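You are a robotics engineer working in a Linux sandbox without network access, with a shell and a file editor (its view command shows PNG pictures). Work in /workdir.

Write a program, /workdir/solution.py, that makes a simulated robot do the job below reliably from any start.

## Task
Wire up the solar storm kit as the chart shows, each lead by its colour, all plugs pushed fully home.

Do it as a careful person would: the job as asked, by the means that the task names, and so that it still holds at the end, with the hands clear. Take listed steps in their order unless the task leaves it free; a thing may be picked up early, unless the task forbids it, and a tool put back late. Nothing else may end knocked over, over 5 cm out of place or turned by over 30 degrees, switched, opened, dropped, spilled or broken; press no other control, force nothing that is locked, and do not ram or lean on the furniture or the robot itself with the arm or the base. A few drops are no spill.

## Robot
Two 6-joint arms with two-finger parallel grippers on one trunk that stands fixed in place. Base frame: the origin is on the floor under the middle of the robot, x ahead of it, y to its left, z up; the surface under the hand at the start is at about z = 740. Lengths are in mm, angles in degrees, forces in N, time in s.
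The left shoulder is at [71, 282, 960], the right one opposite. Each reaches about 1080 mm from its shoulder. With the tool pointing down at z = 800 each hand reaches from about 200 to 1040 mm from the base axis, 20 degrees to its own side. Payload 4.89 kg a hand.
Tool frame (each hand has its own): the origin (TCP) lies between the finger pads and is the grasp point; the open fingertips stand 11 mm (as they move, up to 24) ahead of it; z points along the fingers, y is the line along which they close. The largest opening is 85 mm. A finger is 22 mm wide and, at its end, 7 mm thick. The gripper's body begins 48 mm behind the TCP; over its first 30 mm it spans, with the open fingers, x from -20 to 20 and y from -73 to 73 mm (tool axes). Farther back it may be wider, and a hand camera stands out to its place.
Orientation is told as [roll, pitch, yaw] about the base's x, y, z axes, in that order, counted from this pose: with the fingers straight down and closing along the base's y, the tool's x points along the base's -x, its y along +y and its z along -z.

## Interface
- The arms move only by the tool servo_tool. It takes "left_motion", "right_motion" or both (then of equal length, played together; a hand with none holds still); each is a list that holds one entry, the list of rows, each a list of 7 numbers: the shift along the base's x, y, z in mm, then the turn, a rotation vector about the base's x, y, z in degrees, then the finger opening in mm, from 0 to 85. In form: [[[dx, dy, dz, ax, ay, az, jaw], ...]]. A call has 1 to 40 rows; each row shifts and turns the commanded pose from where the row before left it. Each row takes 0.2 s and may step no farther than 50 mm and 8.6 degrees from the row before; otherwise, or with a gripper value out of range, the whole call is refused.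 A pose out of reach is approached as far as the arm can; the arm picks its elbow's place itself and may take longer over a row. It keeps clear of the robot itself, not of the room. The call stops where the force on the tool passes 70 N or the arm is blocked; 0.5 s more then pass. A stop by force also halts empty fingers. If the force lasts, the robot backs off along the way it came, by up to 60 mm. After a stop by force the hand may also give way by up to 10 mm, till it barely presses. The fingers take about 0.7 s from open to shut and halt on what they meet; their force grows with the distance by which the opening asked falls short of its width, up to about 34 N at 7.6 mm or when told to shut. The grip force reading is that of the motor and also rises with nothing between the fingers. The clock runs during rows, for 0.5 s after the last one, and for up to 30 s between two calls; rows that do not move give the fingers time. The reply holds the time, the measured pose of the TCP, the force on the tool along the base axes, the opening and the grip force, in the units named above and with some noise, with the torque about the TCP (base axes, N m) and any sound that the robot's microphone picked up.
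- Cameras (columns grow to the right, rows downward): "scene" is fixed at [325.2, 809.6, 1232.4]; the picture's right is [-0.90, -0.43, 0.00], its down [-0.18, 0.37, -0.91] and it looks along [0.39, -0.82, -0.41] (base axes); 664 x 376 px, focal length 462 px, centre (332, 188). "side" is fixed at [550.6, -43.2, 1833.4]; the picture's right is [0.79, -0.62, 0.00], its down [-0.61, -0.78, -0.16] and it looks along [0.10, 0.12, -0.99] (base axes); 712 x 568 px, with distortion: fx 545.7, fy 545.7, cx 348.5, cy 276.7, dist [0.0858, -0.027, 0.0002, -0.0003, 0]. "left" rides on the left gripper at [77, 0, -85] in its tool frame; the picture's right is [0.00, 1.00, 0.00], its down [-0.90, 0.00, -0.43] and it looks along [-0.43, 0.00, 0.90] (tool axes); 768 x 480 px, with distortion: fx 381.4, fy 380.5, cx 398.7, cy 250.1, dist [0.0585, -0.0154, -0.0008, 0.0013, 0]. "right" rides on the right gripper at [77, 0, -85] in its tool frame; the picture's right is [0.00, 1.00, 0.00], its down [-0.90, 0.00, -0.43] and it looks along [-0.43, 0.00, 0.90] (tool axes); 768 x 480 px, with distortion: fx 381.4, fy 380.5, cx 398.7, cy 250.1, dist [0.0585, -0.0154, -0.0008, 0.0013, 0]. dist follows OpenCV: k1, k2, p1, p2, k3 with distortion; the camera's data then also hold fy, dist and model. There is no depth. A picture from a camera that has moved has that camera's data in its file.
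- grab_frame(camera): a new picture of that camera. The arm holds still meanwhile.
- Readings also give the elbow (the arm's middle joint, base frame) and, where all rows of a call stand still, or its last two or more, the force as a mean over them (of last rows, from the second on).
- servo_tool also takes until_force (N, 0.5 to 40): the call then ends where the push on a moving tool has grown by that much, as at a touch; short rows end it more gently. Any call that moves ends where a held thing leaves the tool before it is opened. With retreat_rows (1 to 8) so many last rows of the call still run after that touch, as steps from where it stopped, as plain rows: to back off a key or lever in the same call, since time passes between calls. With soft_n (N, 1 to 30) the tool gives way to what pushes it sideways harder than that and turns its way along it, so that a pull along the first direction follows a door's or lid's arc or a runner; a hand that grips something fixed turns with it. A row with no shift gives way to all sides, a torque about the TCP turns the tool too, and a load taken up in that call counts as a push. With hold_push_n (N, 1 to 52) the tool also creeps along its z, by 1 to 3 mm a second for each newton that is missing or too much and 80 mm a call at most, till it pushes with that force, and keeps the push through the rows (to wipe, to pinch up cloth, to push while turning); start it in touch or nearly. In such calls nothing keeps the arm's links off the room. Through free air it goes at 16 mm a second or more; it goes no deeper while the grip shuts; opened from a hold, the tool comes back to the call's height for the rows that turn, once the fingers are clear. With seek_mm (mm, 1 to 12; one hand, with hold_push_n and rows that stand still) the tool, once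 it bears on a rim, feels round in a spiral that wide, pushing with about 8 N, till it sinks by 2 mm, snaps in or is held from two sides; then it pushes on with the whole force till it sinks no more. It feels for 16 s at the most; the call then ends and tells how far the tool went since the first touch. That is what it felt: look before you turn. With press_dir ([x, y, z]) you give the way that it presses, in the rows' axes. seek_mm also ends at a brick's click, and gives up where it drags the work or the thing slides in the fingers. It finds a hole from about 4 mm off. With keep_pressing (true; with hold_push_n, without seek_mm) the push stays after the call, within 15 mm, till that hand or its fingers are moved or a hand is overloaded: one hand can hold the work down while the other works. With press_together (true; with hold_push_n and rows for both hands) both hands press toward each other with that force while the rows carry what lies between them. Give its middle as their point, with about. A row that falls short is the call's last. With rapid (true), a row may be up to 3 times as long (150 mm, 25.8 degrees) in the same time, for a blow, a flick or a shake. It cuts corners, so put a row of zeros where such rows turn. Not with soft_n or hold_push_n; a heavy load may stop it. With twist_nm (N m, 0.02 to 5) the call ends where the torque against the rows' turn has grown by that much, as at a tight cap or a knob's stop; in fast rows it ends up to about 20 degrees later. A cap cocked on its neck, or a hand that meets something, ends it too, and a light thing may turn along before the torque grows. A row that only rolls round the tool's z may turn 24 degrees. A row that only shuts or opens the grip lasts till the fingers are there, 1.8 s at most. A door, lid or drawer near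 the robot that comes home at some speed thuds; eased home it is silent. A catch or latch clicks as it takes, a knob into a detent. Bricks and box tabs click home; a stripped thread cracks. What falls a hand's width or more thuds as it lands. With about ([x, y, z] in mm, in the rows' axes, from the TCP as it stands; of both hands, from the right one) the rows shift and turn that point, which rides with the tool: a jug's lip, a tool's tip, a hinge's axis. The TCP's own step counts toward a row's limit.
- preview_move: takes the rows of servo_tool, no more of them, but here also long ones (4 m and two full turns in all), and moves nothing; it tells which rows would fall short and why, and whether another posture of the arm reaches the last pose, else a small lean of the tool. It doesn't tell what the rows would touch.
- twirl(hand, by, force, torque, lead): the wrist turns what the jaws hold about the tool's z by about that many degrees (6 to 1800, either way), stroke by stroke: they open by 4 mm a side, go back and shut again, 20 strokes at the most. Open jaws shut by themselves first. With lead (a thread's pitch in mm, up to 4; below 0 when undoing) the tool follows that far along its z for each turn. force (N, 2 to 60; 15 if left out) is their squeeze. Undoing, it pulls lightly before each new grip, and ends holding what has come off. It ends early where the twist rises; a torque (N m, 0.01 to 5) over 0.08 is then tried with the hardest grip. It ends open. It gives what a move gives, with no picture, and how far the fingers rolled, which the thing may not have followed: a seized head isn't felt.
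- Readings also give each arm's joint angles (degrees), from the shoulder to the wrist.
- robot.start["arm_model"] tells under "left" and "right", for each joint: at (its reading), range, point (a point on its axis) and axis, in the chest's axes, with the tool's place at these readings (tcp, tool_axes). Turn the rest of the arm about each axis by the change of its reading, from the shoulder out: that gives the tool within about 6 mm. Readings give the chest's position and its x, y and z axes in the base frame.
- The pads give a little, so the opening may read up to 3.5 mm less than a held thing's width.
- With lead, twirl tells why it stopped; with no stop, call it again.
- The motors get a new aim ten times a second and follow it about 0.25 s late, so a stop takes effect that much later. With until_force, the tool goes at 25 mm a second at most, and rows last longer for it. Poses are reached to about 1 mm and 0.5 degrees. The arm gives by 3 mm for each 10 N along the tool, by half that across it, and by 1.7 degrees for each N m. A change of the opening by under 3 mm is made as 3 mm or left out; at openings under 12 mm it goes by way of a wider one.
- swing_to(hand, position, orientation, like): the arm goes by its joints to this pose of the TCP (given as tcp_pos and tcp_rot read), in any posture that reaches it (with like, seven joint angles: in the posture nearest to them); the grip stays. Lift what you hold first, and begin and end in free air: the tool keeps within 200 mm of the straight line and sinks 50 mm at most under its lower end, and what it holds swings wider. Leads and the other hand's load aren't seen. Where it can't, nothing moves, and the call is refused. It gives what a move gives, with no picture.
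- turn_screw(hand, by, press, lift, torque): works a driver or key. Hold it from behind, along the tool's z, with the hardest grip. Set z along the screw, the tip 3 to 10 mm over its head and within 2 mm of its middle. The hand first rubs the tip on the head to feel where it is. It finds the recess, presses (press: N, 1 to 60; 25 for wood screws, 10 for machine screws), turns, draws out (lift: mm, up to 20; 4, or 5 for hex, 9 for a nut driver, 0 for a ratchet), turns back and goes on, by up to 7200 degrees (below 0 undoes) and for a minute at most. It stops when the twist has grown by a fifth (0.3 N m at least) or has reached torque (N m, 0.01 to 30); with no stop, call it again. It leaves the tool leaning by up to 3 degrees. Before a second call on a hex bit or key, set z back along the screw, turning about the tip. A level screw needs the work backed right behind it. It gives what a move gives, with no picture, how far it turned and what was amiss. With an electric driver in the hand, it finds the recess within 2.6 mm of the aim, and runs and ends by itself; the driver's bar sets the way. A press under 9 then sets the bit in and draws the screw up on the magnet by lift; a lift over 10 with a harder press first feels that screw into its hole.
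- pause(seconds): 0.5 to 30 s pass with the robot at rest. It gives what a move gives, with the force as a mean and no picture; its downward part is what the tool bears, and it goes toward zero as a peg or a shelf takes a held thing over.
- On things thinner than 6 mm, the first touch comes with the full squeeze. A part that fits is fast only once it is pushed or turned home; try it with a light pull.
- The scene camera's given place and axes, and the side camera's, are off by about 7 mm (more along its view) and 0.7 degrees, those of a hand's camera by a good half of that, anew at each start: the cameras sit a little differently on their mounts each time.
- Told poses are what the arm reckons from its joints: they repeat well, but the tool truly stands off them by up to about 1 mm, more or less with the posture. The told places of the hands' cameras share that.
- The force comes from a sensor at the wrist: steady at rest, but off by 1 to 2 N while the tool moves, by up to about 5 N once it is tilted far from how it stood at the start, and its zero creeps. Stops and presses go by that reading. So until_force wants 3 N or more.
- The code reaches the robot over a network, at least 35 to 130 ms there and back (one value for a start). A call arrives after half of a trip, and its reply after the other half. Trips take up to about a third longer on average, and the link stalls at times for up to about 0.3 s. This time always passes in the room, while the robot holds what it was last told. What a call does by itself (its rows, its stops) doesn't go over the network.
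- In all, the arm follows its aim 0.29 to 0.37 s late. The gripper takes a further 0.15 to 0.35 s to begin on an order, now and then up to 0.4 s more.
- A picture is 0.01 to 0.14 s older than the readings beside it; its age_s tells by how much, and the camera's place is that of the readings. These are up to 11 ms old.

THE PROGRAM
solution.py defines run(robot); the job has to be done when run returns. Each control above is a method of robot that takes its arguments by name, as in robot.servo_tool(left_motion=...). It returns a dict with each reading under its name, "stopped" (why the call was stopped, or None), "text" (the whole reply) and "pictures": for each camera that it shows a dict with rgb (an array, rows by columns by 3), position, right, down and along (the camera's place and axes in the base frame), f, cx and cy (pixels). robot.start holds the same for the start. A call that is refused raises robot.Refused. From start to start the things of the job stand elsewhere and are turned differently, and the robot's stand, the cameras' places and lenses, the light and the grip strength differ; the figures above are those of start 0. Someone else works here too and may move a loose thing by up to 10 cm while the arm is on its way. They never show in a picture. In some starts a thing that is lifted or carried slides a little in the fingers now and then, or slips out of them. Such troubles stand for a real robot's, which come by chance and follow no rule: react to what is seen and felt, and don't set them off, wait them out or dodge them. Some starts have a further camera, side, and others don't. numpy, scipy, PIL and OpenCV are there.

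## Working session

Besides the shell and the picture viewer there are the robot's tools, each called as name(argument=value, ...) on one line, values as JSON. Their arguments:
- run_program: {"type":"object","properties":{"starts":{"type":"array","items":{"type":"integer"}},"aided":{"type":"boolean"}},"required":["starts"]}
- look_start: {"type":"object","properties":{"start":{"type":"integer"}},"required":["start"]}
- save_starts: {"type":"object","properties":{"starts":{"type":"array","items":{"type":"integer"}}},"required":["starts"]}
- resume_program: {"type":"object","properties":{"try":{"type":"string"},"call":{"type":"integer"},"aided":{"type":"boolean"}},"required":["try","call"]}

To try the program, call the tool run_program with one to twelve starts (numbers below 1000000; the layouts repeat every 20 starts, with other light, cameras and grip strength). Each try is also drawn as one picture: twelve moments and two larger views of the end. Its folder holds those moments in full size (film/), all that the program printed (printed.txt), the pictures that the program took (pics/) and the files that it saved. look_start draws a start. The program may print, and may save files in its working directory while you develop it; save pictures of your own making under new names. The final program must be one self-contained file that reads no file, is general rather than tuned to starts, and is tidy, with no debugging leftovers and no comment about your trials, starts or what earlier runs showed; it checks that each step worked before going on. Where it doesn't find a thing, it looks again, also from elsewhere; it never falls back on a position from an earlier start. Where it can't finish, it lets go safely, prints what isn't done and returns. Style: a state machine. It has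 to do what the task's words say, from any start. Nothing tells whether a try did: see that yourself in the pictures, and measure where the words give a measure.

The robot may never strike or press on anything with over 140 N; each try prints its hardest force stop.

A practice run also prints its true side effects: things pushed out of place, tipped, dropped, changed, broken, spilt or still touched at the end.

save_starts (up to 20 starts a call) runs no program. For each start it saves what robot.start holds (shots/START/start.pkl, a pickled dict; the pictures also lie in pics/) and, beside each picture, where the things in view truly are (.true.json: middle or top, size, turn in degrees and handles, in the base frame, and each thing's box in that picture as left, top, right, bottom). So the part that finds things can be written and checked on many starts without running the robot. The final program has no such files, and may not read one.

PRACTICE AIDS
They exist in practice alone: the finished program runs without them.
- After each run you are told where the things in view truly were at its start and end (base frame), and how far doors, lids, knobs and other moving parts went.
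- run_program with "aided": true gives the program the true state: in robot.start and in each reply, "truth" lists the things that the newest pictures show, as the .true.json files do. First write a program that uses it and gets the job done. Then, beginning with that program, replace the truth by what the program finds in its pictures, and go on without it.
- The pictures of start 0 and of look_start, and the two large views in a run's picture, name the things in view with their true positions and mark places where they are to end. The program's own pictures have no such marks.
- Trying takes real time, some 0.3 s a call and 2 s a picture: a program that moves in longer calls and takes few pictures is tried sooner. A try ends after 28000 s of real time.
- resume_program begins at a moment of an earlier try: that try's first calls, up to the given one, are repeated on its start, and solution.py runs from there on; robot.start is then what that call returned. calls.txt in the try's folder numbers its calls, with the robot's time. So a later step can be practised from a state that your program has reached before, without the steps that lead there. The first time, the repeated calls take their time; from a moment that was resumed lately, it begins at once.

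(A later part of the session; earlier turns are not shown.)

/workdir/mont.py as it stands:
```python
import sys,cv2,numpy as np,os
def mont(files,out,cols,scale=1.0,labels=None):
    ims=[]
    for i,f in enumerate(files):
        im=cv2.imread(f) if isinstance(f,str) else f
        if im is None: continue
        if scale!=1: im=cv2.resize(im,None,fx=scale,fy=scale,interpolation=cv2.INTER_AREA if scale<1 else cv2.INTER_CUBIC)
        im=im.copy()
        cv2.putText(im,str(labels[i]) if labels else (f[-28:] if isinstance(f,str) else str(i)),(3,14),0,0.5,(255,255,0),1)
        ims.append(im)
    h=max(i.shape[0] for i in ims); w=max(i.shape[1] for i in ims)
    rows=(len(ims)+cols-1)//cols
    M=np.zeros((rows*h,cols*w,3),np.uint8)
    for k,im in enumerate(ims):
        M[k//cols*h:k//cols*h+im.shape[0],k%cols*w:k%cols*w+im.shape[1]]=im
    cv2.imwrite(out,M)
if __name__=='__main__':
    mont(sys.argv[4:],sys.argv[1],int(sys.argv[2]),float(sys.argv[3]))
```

View /workdir/v/a.png

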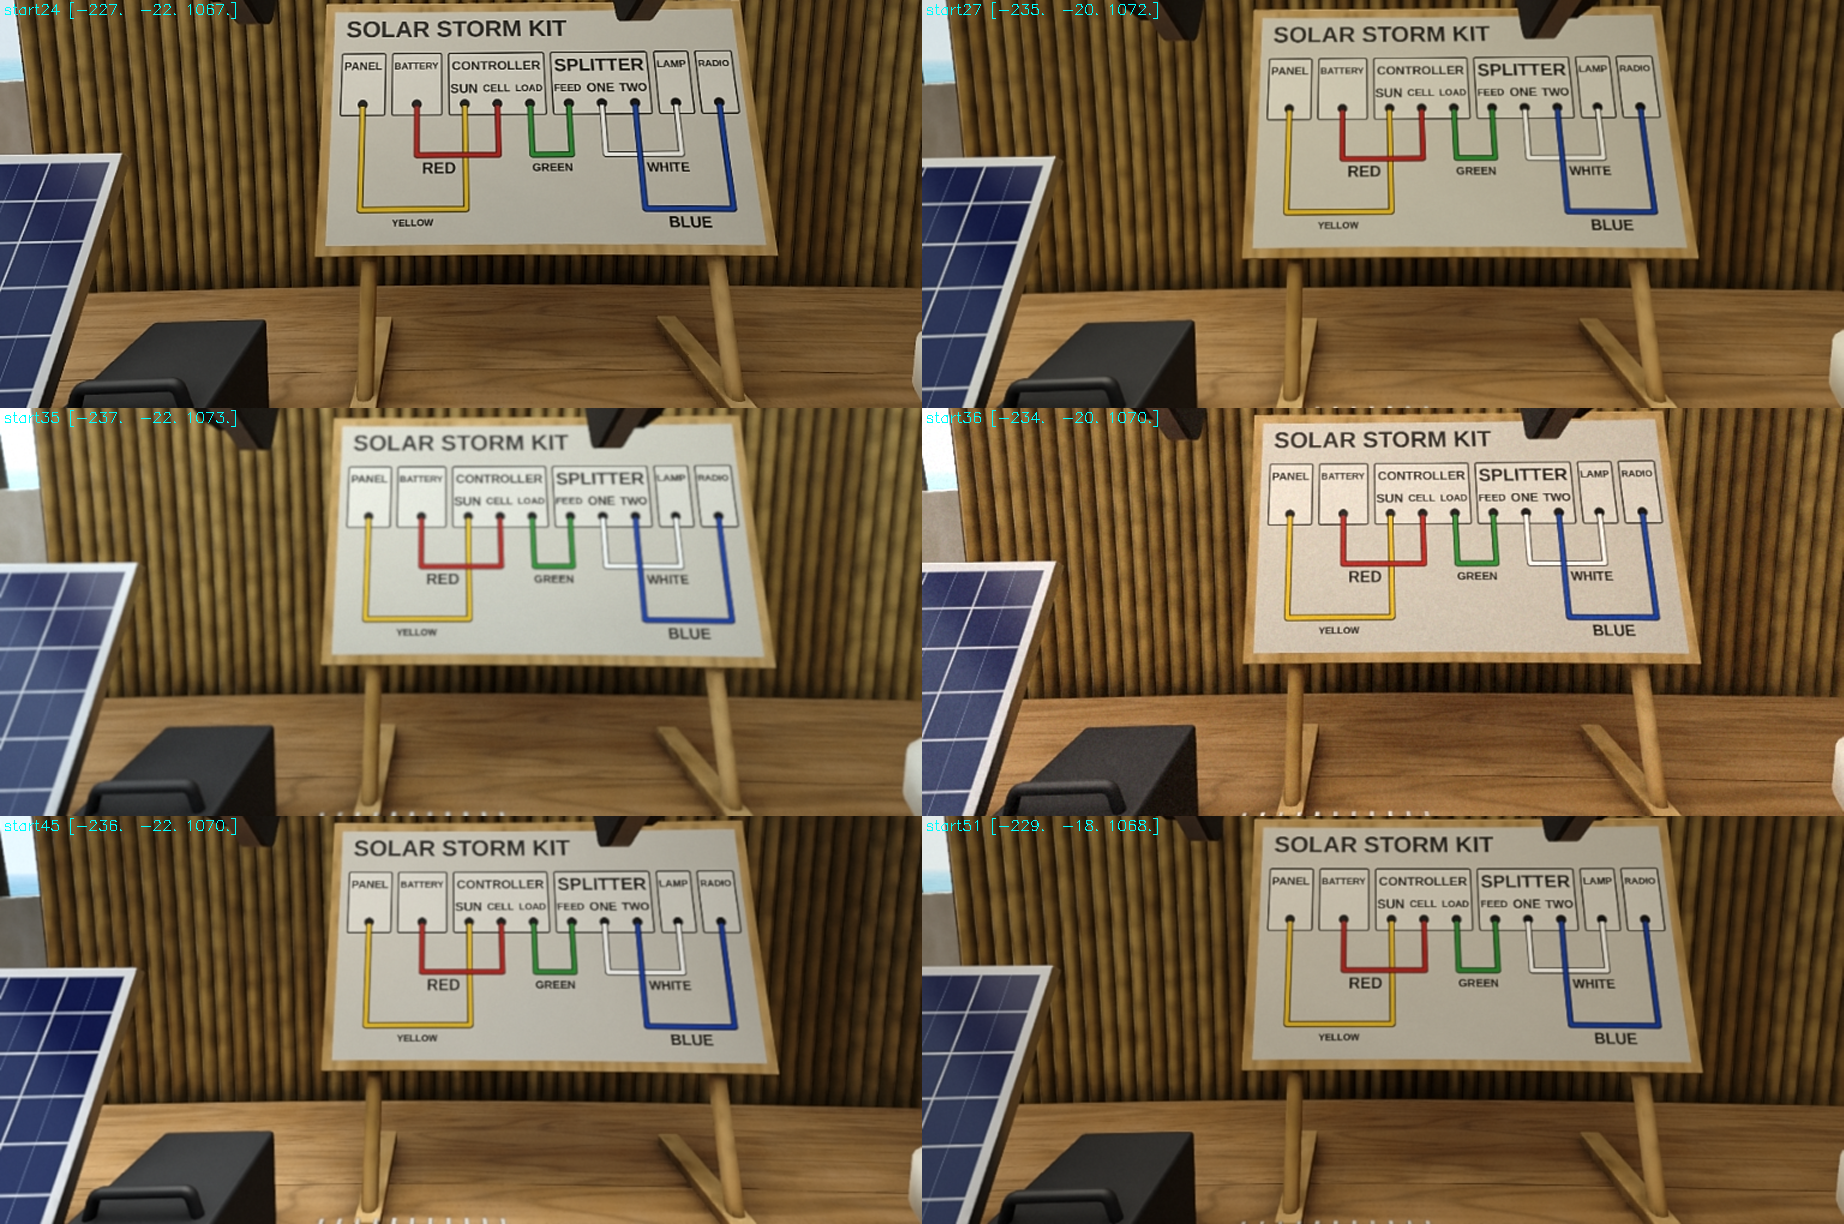

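```bash
cd /workdir && ls && ls runs | head -80 && wc -l src/*.py && cat src/10_head.py src/20_view.py
```

```text
base.py
cam.py
col0.py
dbg.py
exp1.py
exp2.py
exp3.py
layouts.pkl
layouts.py
lib.py
mont.py
pics
plot1.py
runs
shots
show.py
show2.py
showc.py
solution.py
src
start0
stat1.py
t1.py
t2.py
t3.py
v
002_start0
003_start0
004_start1
004_start13
004_start15
004_start16
004_start4
004_start7
005_start0
006_start24
006_start27
006_start35
006_start36
006_start45
006_start51
006_start62
006_start79
007_start0
007_start15
007_start16
007_start4
008_start0
008_start15
008_start16
008_start4
009_start0
009_start16
009_start4
009_start6
   62 src/10_head.py
   53 src/20_view.py
   99 src/30_row.py
   36 src/40_colour.py
  159 src/42_leads.py
   53 src/50_arm.py
  462 total
"""Wires up the solar storm kit as its chart shows.

The hand cameras find the row of devices, measure the ten sockets and read the
chart. Then, plug by plug: find it, take it by its sides, carry it to its socket,
push it till it snaps, let go and look whether it sits against the device.
Lengths are in mm, angles in degrees, forces in N; places are in the base frame.
"""
import itertools
from dataclasses import dataclass

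import cv2
import numpy as np
from scipy import ndimage, sparse
from scipy.optimize import least_squares
from scipy.sparse.csgraph import dijkstra
from scipy.spatial import cKDTree
from scipy.spatial.transform import Rotation

COLOURS = ("red", "yellow", "white", "green", "blue")
TABLE_Z = 740.0
TABLE_DEPTH = 298.0  # from the devices' faces to the near edge
UP = np.array([0.0, 0.0, 1.0])
FINGERS_DOWN = np.diag([-1.0, 1.0, -1.0])

# The kit: its sockets from left to right, and about how far left of CELL each lies.
SOCKETS = ("PANEL", "BATTERY", "SUN", "CELL", "LOAD", "FEED", "ONE", "TWO", "LAMP", "RADIO")
SOCKET_SPACING = np.array([310.0, 175.0, 48.0, 0.0, -48.0, -149.0, -195.0, -241.0, -350.0, -475.0])
SOCKET_HEIGHT = 45.0
TABLE_ENDS = (-675.0, 555.0)  # left of CELL
PLUG_HALF = np.array([14.0, 6.5, 6.5])  # half of a plug's body: along the pin, across, up
PLUG_TAIL = 26.0  # from the body's middle to where the cable begins
CABLE_Z = TABLE_Z + 3.5


def unit(v):
    return np.asarray(v, float) / np.linalg.norm(v)


def turn(roll=0.0, pitch=0.0, yaw=0.0):
    return Rotation.from_euler("xyz", [roll, pitch, yaw], degrees=True).as_matrix()


def tool_axes(roll=0.0, pitch=0.0, yaw=0.0):
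    return turn(roll, pitch, yaw) @ FINGERS_DOWN


def wrap(angle):
    return (angle + 180.0) % 360.0 - 180.0


def heading(v):
    return np.degrees(np.arctan2(v[1], v[0]))


def ahead(yaw):
    return turn(yaw=yaw)[:, 0]


def gap(a, b):
    """The distance as seen from above."""
    return np.linalg.norm((np.asarray(a) - b)[..., :2], axis=-1)


# ---------------------------------------------------------------- cameras

class View:
    """One picture with its camera's place. `mount` corrects how the camera sits on the hand."""

    def __init__(self, picture, mount=None):
        self.rgb = np.ascontiguousarray(picture["rgb"][..., :3], np.float32)
        self.told_pos = np.array(picture["position"], float)
        u, _, vt = np.linalg.svd(np.array([picture[k] for k in ("right", "down", "along")], float))
        self.told_axes = u @ vt
        self.focal = np.array([picture["f"], picture.get("fy", picture["f"])], float)
        self.centre = np.array([picture["cx"], picture["cy"]], float)
        self.dist = np.array(picture.get("dist", np.zeros(5)), float)
        self.set_mount(np.zeros(6) if mount is None else mount)

    def set_mount(self, mount):
        self.pos = self.told_pos + mount[:3] @ self.told_axes
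        self.axes = Rotation.from_rotvec(mount[3:], degrees=True).as_matrix() @ self.told_axes

    def project(self, points):
        """Pixels of points; those far outside the view get a place well off the picture."""
        q = (np.asarray(points, float) - self.pos) @ self.axes.T
        depth = np.maximum(q[..., 2], 1e-3)
        x, y = np.clip(q[..., 0] / depth, -1.5, 1.5), np.clip(q[..., 1] / depth, -1.0, 1.0)
        k1, k2, p1, p2, k3 = self.dist
        r2 = x * x + y * y
        radial = 1 + r2 * (k1 + r2 * (k2 + r2 * k3))
        bent = np.stack([x * radial + 2 * p1 * x * y + p2 * (r2 + 2 * x * x),
                         y * radial + 2 * p2 * x * y + p1 * (r2 + 2 * y * y)], -1)
        return bent * self.focal + self.centre

    def rays(self, pixels):
        matrix = np.array([[self.focal[0], 0, self.centre[0]], [0, self.focal[1], self.centre[1]], [0, 0, 1]])
        flat = cv2.undistortPoints(np.asarray(pixels, float).reshape(-1, 1, 2), matrix, self.dist)[:, 0]
        rays = np.c_[flat, np.ones(len(flat))] @ self.axes
        return rays / np.linalg.norm(rays, axis=1, keepdims=True)

    def on_plane(self, pixels, point, normal):
        rays = self.rays(pixels)
        return self.pos + rays * (np.dot(point - self.pos, normal) / (rays @ normal))[:, None]

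    def sample(self, image, points, outside=0.0):
        """Values of a picture-sized image where a 2-D grid of points falls."""
        uv = self.project(points).astype(np.float32)
        return cv2.remap(image, uv[..., 0], uv[..., 1], cv2.INTER_LINEAR, borderValue=(outside,) * 4)


def grid(origin, down, across, rows, columns):
    """Points origin + r * down + c * across for all r in rows and c in columns."""
    return (np.asarray(origin, float) + np.multiply.outer(rows, np.asarray(down, float))[:, None]
            + np.multiply.outer(columns, np.asarray(across, float))[None])
```

```bash
cd /workdir && cat src/30_row.py src/40_colour.py
```

```text
# ---------------------------------------------------------------- the devices

def find_controller(view):
    """The middle of the blue controller's front edge on the table, or None."""
    xs, ys = np.arange(450.0, 1150.0, 2.0), np.arange(-500.0, 700.0, 2.0)
    red, green, blue = np.moveaxis(view.sample(view.rgb, grid(TABLE_Z * UP, [1, 0, 0], [0, 1, 0], xs, ys)) + 8, -1, 0)
    mask = ((blue > 1.3 * red) & (blue > 1.1 * green) & (green > 1.15 * red)).astype(np.uint8)
    mask = cv2.morphologyEx(mask, cv2.MORPH_CLOSE, np.ones((17, 1), np.uint8))
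    mask = cv2.morphologyEx(mask, cv2.MORPH_OPEN, np.ones((9, 21), np.uint8))
    labels, _ = ndimage.label(mask)
    for index, (rows, _) in sorted(enumerate(ndimage.find_objects(labels), 1), key=lambda b: b[1][0].start):
        front = np.flatnonzero((labels[rows.start:rows.start + 4] == index).any(0))
        if 125 < 2 * len(front) < 185 and 2 * (rows.stop - rows.start) > 50:
            return np.array([xs[rows.start], ys[front].mean(), TABLE_Z])
    return None


def spot_socket(view, guess, reach):
    """The pixel of the socket within `reach` (sideways, upward) of the guess, or None.

    A socket is a dark hole in a lighter ring, on a plain face.
    """
    step, margin = 0.25, 32
    ys, zs = (np.arange(-int(r / step) - margin, int(r / step) + margin + 1) * step for r in reach)
    points = grid(guess, UP, [0, 1, 0], zs, ys)
    brightness = view.sample(view.rgb, points, -1e6).mean(-1)
    shade = np.log(np.maximum(brightness, 0) + 10.0)
    dz, dy = np.mgrid[-margin:margin + 1, -margin:margin + 1] * step
    radius, bearing = np.hypot(dy, dz), np.arctan2(dz, dy)

    def mean_over(weights):
        return cv2.filter2D(shade, -1, (weights / weights.sum()).astype(np.float32))

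    def sectors(middle, width):
        ring = np.exp(-0.5 * ((radius - middle) / width) ** 2)
        return np.array([mean_over(ring * (np.cos(bearing - k * np.pi / 4) > 0.9)) for k in range(8)])

    hole, ring = mean_over(np.clip((2.2 - radius) / step, 0, 1)), sectors(3.2, 0.3)
    score = np.maximum(ring, sectors(4.2, 0.3)).min(0) - hole - 2 * sectors(6.0, 0.7).std(0)
    score[ndimage.minimum_filter(brightness, 2 * margin + 1, mode="constant", cval=-1) < 0] = 0
    if score.max() < 0.12:
        return None
    row, column = np.unravel_index(score.argmax(), score.shape)
    window = np.s_[row - 7:row + 8, column - 7:column + 8]
    near = (ring.mean(0) - hole)[window]
    weights = np.clip(near - 0.85 * near.max(), 0, None)
    return view.project(np.tensordot(weights / weights.sum(), points[window], 2))


def sight_sockets(views, guess, reach):
    """All sightings (side, view, socket's index, pixel) in the views, given as (side, view)."""
    sightings = []
    for (side, view), (k, place) in itertools.product(views, enumerate(guess)):
        toward = place - view.pos
        if np.linalg.norm(toward) < 340 and unit(toward)[0] > 0.55:
            pixel = spot_socket(view, place, reach)
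            if pixel is not None:
                sightings.append((side, view, k, pixel))
    return sightings


def calibrate(sightings, guess):
    """Fits the sockets and both cameras' mounts to sightings (side, view, socket's index, pixel).

    Returns the sockets, the mounts by side and each sighting's miss in pixels.
    """
    def unpack(x):
        return x[:30].reshape(10, 3), {"left": x[30:36], "right": x[36:42]}

    def misses(x):
        sockets, mounts = unpack(x)
        for view, side in {view: side for side, view, _, _ in sightings}.items():
            view.set_mount(mounts[side])
        return np.array([view.project(sockets[k]) - pixel for _, view, k, pixel in sightings])

    def residuals(x):
        sockets, mounts = unpack(x)
        shift = (sockets - guess).mean(0)
        return np.concatenate([misses(x).ravel() / 0.4, ((sockets - guess - shift) / [0.6, 2.0, 0.4]).ravel(),
                               *(m / [2.5, 2.5, 6, 0.35, 0.35, 0.35] for m in mounts.values())])

    x = np.r_[guess.ravel(), np.zeros(12)]
    for loss in ("soft_l1", "cauchy"):
        x = least_squares(residuals, x, loss=loss, f_scale=2.5, max_nfev=30).x
    return *unpack(x), np.linalg.norm(misses(x), axis=1)


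def measure_sockets(views, guess):
    """The sockets' places, the cameras' mounts, and how often each socket was sighted."""
    sockets, mounts, counts = guess, None, np.zeros(10, int)
    for reach in ((20, 13), (6, 3)):
        sightings = sight_sockets(views, sockets, reach)
        if len(sightings) < 8:
            break
        sockets, mounts, miss = calibrate(sightings, guess)
        counts = np.bincount([k for (_, _, k, _), m in zip(sightings, miss) if m < 2.0], minlength=10)
    return sockets, mounts, counts


# ---------------------------------------------------------------- the leads' colours

def ramp(value, low, high):
    return np.clip((value - low) / (high - low), 0, 1)


def against_wood(view, face_x):
    """The logarithm of each pixel's red, green and blue over those of the wood near it."""
    tint = np.log(cv2.GaussianBlur(view.rgb, (0, 0), 0.6) + 8)
    height, width = tint.shape[:2]
    pixels = np.mgrid[2:height:4, 2:width:4][::-1].reshape(2, -1).T
    small = tint[2::4, 2::4]
    depth = face_x - view.on_plane(pixels, TABLE_Z * UP, UP)[:, 0].reshape(small.shape[:2])
    table = (depth > 5) & (depth < TABLE_DEPTH - 10)
    table &= small[..., 0] > np.percentile(small[table, 0], 70) - 0.7
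    off = small - np.median(small[table], axis=0)
    wood = table & (abs(off[..., 0] - off[..., 1]) < 0.15) & (abs(off[..., 2] - off[..., 1]) < 0.25)
    spread = 18 * view.focal[0] / (view.pos[2] - TABLE_Z) / 4
    weight = cv2.GaussianBlur(wood.astype(np.float32), (0, 0), spread)[..., None]
    ground = (cv2.GaussianBlur(small * wood[..., None], (0, 0), spread) + 0.02 * np.median(small[wood], axis=0)) / (weight + 0.02)
    return tint - cv2.resize(ground, (width, height))


def colour_scores(view, face_x):
    """For each pixel and each of COLOURS, 0 to 1: how well it shows that colour."""
    red, green, blue = np.moveaxis(against_wood(view, face_x), -1, 0)
    warm, cool = red - green, blue - green
    sallow = -cool - 1.6 * warm
    pale_yellow = ramp(sallow, 0.1, 0.28) * ramp(red, -0.04, 0.02) * ramp(green, 0.03, 0.1)
    deep_yellow = ramp(-cool - 2 * np.maximum(abs(warm) - 0.08, 0), 0.2, 0.5) * ramp(green, -0.7, -0.3)
    return np.stack([ramp(warm + np.minimum(cool + 0.1, 0), 0.12, 0.35) * ramp(red, -0.7, -0.4),
                     np.maximum(pale_yellow, deep_yellow),
                     ramp(cool, 0.06, 0.18) * ramp(green, 0.0, 0.1) * ramp(red, -0.15, -0.04) * ramp(-sallow, -0.26, -0.12),
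                     ramp(-warm - 1.5 * np.maximum(cool, 0), 0.15, 0.45) * ramp(-red, 0.03, 0.15),
                     ramp(np.minimum(cool, -2 * warm), 0.3, 0.7) * ramp(-red, 0.1, 0.3)], -1)
```

```bash
cd /workdir && cat src/42_leads.py src/50_arm.py dbg.py lib.py
```

```text
# ---------------------------------------------------------------- plugs and cables in a picture

@dataclass
class Plug:
    pos: np.ndarray
    yaw: float
    match: float = 1.0
    socket: int = None  # the socket that it sits in

    def at(self, along):
        return self.pos + along * ahead(self.yaw)


def plug_probes(margin):
    """Points in a plug's own axes: on its top, on its tail, `margin` outside its edges, beyond its pin."""
    top = np.array([[a, b, PLUG_HALF[2]] for a in np.linspace(-12.5, 12.5, 7) for b in (-4.8, 0, 4.8)])
    tail = np.array([[a, 0.0, 1.5] for a in (-19, -22, -25, -29, -33, -37)])
    rim = []
    for axis, count in enumerate((7, 5, 3)):
        for t, *sides in itertools.product(np.linspace(-0.9, 0.9, count), (-1, 1), (-1, 1)):
            rim.append(np.insert(np.delete(PLUG_HALF + margin, axis) * sides, axis, t * PLUG_HALF[axis]))
    rim += [[a, side * (4.5 + margin), 0.0] for a in (-21, -25) for side in (-1, 1)]
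    beyond = np.array([[a, b, 0.0] for a in (29, 34) for b in (-4, 0, 4)])
    return top, tail, np.array(rim), beyond


def hidden_by_plug(points, eye, margin):
    """Which points (in a plug's axes) lie on a line from the eye through its body or tail."""
    rays = points - eye
    hidden = np.zeros(len(points), bool)
    for middle, half in (([0, 0, 0], PLUG_HALF), ([-26, 0, 0], np.array([12.0, 3.5, 3.5]))):
        cuts = (np.array([-half - 0.7 * margin, half + 0.7 * margin]) + middle - eye)[:, None] / (rays + 1e-9)
        hidden |= cuts.min(0).max(1) < cuts.max(0).min(1)
    return hidden


def fit_plug(view, body, cable, guess, yaws, shifts, margin):
    """The best match of a level plug among the guess's turns and shifts, in a body's and a cable's colour scores."""
    top, tail, rim, beyond = plug_probes(margin)
    places = guess.pos + shifts
    best = Plug(guess.pos, guess.yaw, -np.inf)
    for yaw in guess.yaw + np.asarray(yaws, float):
        axes = turn(yaw=yaw)
        around = rim[~hidden_by_plug(rim, (view.pos - guess.pos) @ axes, margin)]
        on_top, on_tail, beside, in_front = (
            view.sample(image, places[:, None] + probes @ axes.T).mean(1)
            for image, probes in ((body, top), (cable, tail), (body, around), (cable, beyond)))
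        match = on_top * (0.6 + 0.4 * on_tail) - beside - 0.3 * in_front
        if match.max() > best.match:
            best = Plug(places[match.argmax()], wrap(yaw), match.max())
    return best


def square(reach, step):
    ticks = np.arange(-reach, reach + step / 2, step)
    return grid(np.zeros(3), [1, 0, 0], [0, 1, 0], ticks, ticks).reshape(-1, 3)


def cheapest_path(cost, start, goal):
    """The cells (row, column) of the cheapest way over a map of costs."""
    index = np.arange(cost.size).reshape(cost.shape)
    links = [(index[:, :-1], index[:, 1:], 1.0), (index[:-1], index[1:], 1.0),
             (index[:-1, :-1], index[1:, 1:], 1.414), (index[:-1, 1:], index[1:, :-1], 1.414)]
    sources, targets, prices = (np.concatenate(part) for part in zip(*(
        (a.ravel(), b.ravel(), length * (cost.flat[a.ravel()] + cost.flat[b.ravel()])) for a, b, length in links)))
    graph = sparse.csr_matrix((prices, (sources, targets)), shape=(cost.size, cost.size))
    _, before = dijkstra(graph, directed=False, indices=index[goal], return_predecessors=True)
    path = [index[start]]
    while before[path[-1]] >= 0:
        path.append(before[path[-1]])
    return np.stack(np.unravel_index(path, cost.shape), -1)


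def resample(points, step):
    run = np.r_[0, np.cumsum(np.linalg.norm(np.diff(points, axis=0), axis=1))]
    return np.stack([np.interp(np.arange(0, run[-1] + 1e-6, step), run, axis) for axis in points.T], -1)


@dataclass
class Lead:
    """A lead as seen: its two plugs, the cable from the first to the second, and what lies over it."""
    colour: str
    plugs: list
    path: np.ndarray
    under: list  # (colour of the other lead, index into path)
    sight: "Sight"


class Sight:
    """What one picture shows of the leads."""

    CELL = 2.0
    PATH_STEP = 1.0

    def __init__(self, view, sockets):
        self.view, self.sockets = view, sockets
        self.face_x = sockets[:, 0].mean()
        scores = colour_scores(view, self.face_x)
        self.scores = {colour: np.ascontiguousarray(scores[..., k]) for k, colour in enumerate(COLOURS)}
        ends = np.clip(view.pos[1] + np.array([-520, 520]), *(sockets[3, 1] + np.array(TABLE_ENDS)))
        self.points = grid([self.face_x, 0, CABLE_Z], [-1, 0, 0], [0, 1, 0],
                           np.arange(0, TABLE_DEPTH, self.CELL), np.arange(*ends, self.CELL))
        self.unseen = view.sample(np.zeros_like(scores[..., 0]), self.points, 1.0) > 0
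        self.unseen[-2:] = True
        self.maps = {colour: view.sample(image, self.points) * ~self.unseen for colour, image in self.scores.items()}

    def body_scores(self, colour):
        """In a glare, a yellow plug's top is white."""
        return np.clip(self.scores[colour] + self.scores["white"] * (colour == "yellow"), 0, 1)

    def loose_plugs(self, colour):
        """The plugs of a colour that lie on the table, the best match first."""
        body, cable = self.body_scores(colour), self.scores[colour]
        points = self.points + (TABLE_Z + 2 * PLUG_HALF[2] - CABLE_Z) * UP
        thick = cv2.GaussianBlur(self.view.sample(body, points), (0, 0), 4.5 / self.CELL) * ~self.unseen
        thick[:6] = thick[-7:] = 0
        thick *= cv2.dilate(self.maps[colour], np.ones((15, 15))) > 0.5
        peaks = np.argwhere((thick == ndimage.maximum_filter(thick, 13)) & (thick > 0.5))
        found = []
        for row, column in sorted(peaks, key=lambda peak: -thick[tuple(peak)])[:8]:
            plug = Plug(points[row, column] - PLUG_HALF[2] * UP, 0.0)
            plug = fit_plug(self.view, body, cable, plug, np.arange(0, 360, 15), square(9, 3), 4.0)
            found.append(fit_plug(self.view, body, cable, plug, np.arange(-9, 10, 3), square(3, 1), 2.0))
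        plugs = []
        for plug in sorted(found, key=lambda p: -p.match):
            if plug.match > 0.3 and all(gap(plug.pos, other.pos) > 18 for other in plugs):
                plugs.append(plug)
        return plugs

    def cell(self, point):
        """The map's cell behind a point, as the camera sees it."""
        on_table = point + (point - self.view.pos) * (CABLE_Z - point[2]) / (point[2] - self.view.pos[2])
        row, column = np.round((on_table - self.points[0, 0])[:2] * [-1, 1] / self.CELL).astype(int)
        return np.clip(row, 0, self.points.shape[0] - 1), np.clip(column, 0, self.points.shape[1] - 1)

    def trace(self, colour, plugs):
        """Follows the cable from the first plug to the second; it may pass under others or out of sight."""
        own = ramp(cv2.GaussianBlur(self.maps[colour], (0, 0), 0.8), 0.05, 0.8)
        others = np.max([m for c, m in self.maps.items() if c != colour], axis=0)
        cost = np.where(self.unseen, 3.0, np.exp(4.0 * (1 - np.maximum(own, 0.4 * others))))
        cells = cheapest_path(cost, *(self.cell(plug.at(-PLUG_TAIL)) for plug in plugs))
        path = resample(ndimage.gaussian_filter1d(self.points[tuple(cells.T)], 2, axis=0, mode="nearest"), self.PATH_STEP)
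        ends = [np.array([plug.at(a) + PLUG_HALF[2] * UP * (a > -14) for a in np.arange(12, -PLUG_TAIL, -self.PATH_STEP)])
                for plug in plugs]
        return Lead(colour, plugs, path, self.crossings(colour, np.vstack([ends[0], path, ends[1][::-1]]), len(ends[0])), self)

    def crossings(self, colour, line, lead_in):
        """Where another colour hides this one along a line: (that colour, the index counted from lead_in)."""
        along = {c: ndimage.uniform_filter1d(self.view.sample(image, line[None])[0], 3) for c, image in self.scores.items()}
        own = self.view.sample(self.body_scores(colour), line[None])[0]
        depth = self.face_x - line[:, 0]
        over_table = (depth > 12) & (depth < TABLE_DEPTH - 6) & (line[:, 2] < TABLE_Z + 20)
        found = []
        for other in COLOURS:
            hides = (along[other] > along[colour] + 0.3) & over_table & (other != colour)
            labels, count = ndimage.label(ndimage.binary_closing(hides, np.ones(5)))
            found += [(other, int(np.flatnonzero(labels == k).mean()) - lead_in) for k in range(1, count + 1)]
        return found

# ---------------------------------------------------------------- arms

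class Arm:
    """One arm with its hand camera. `pos`, `axes` and `jaw` are what it was last told."""

    def __init__(self, robot, side):
        self.robot, self.side = robot, side
        self.sign = 1.0 if side == "left" else -1.0
        self.reply = robot.start
        self.pos, self.axes = self.measured()
        self.jaw = 85.0
        self.mount = np.zeros(6)

    def read(self, name):
        return np.array(self.reply[f"{self.side}_{name}"], float)

    def measured(self):
        return self.read("tcp_pos"), tool_axes(*self.read("tcp_rot"))

    def force(self):
        return self.read("mean force" if f"{self.side}_mean force" in self.reply else "contact_force")

    def heard(self, sound):
        return any(line.startswith("heard") and sound in line for line in self.reply["text"].splitlines())

    def servo(self, rows, **options):
        """Plays the rows; True if they ran to their end."""
        for first in range(0, len(rows), 40):
            self.reply = self.robot.servo_tool(**{f"{self.side}_motion": [rows[first:first + 40]]}, **options)
            if self.reply["stopped"]:
                self.pos, self.axes = self.measured()
                return False
        return True

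    def travel(self, poses, jaw=None, step=40.0, rest=0, **options):
        """Goes in straight lines through the poses (place, axes); True if nothing stopped it."""
        self.jaw = self.jaw if jaw is None else float(jaw)
        rows = []
        for pos, axes in poses:
            shift = np.asarray(pos, float) - self.pos
            spin = Rotation.from_matrix(axes @ self.axes.T).as_rotvec(degrees=True)
            count = int(max(1, np.ceil(np.linalg.norm(shift) / step), np.ceil(np.linalg.norm(spin) / 8.0)))
            rows += [[*(shift / count).tolist(), *(spin / count).tolist(), self.jaw]] * count
            self.pos, self.axes = np.array(pos, float), axes
        return self.servo(rows + [[0.0] * 6 + [self.jaw]] * rest, **options)

    def move(self, pos, axes=None, **options):
        return self.travel([(pos, self.axes if axes is None else axes)], **options)

    def look(self):
        return View(self.robot.grab_frame(camera=self.side)["pictures"][self.side], self.mount)



# ---- development wrapper (not part of the final program)
import pickle as _pickle, time as _time, traceback as _tb
_LOG = []
class _Spy:
    def __init__(s, robot):
        s._r = robot; s.start = robot.start; s.Refused = robot.Refused; s.truth = robot.start.get("truth"); s._keep("start", {}, robot.start)
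    def _keep(s, name, k, r):
        e = {a: b for a, b in r.items() if a not in ("pictures", "arm_model")} if isinstance(r, dict) else {"text": r}
        if isinstance(r, dict):
            e["pictures"] = {c: dict(p, rgb=cv2.imencode(".png", np.asarray(p["rgb"], np.uint8))[1]) for c, p in r.get("pictures", {}).items()}
            if r.get("pictures") and "truth" in r: s.truth = r["truth"]
        _LOG.append(dict(call=name, args=k, reply=e, tag=_TAG[0]))
    def __getattr__(s, name):
        f = getattr(s._r, name)
        def g(**k):
            r = f(**k); s._keep(name, k, r); return r
        return g
_TAG = [""]
_run = run
def run(robot):
    t = _time.time(); c = _time.process_time()
    try: _run(_Spy(robot))
    except Exception: print(_tb.format_exc()[-900:])
    finally:
        _pickle.dump(_LOG, open("log.pkl", "wb"))
        open("time.txt", "w").write("real %.0f cpu %.0f\n" % (_time.time() - t, _time.process_time() - c))
import pickle,glob,cv2,numpy as np
exec(''.join(open(f).read() for f in sorted(glob.glob('/workdir/src/*.py'))))
from mont import mont
def load(d):
    if not d.startswith('runs'): d=glob.glob('runs/'+d)[0]
    return pickle.load(open(d+'/log.pkl','rb'))
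def picof(e,mounts=None):
    (c,p),=e['reply']['pictures'].items()
    return c,View(dict(p,rgb=cv2.imdecode(p['rgb'],1)),None if mounts is None else mounts[c])
def bgr(v): return np.ascontiguousarray(np.clip(v.rgb if hasattr(v,'rgb') else v,0,255).astype('u1')[...,::-1])
def pics(L,tag=None): return [e for e in L if e['call']=='grab_frame' and (tag is None or e['tag']==tag)]
PAL=np.array([(40,40,255),(0,230,255),(255,255,255),(40,220,40),(255,90,40)],float)
def paint(S): return np.clip(S@PAL,0,255).astype('u1')
def cal(r):
    import os
    d=glob.glob('runs/'+r)[0]
    if not os.path.exists(d+'/cal.pkl'): d=d.replace('009','008')
    return pickle.load(open(d+'/cal.pkl','rb'))
```

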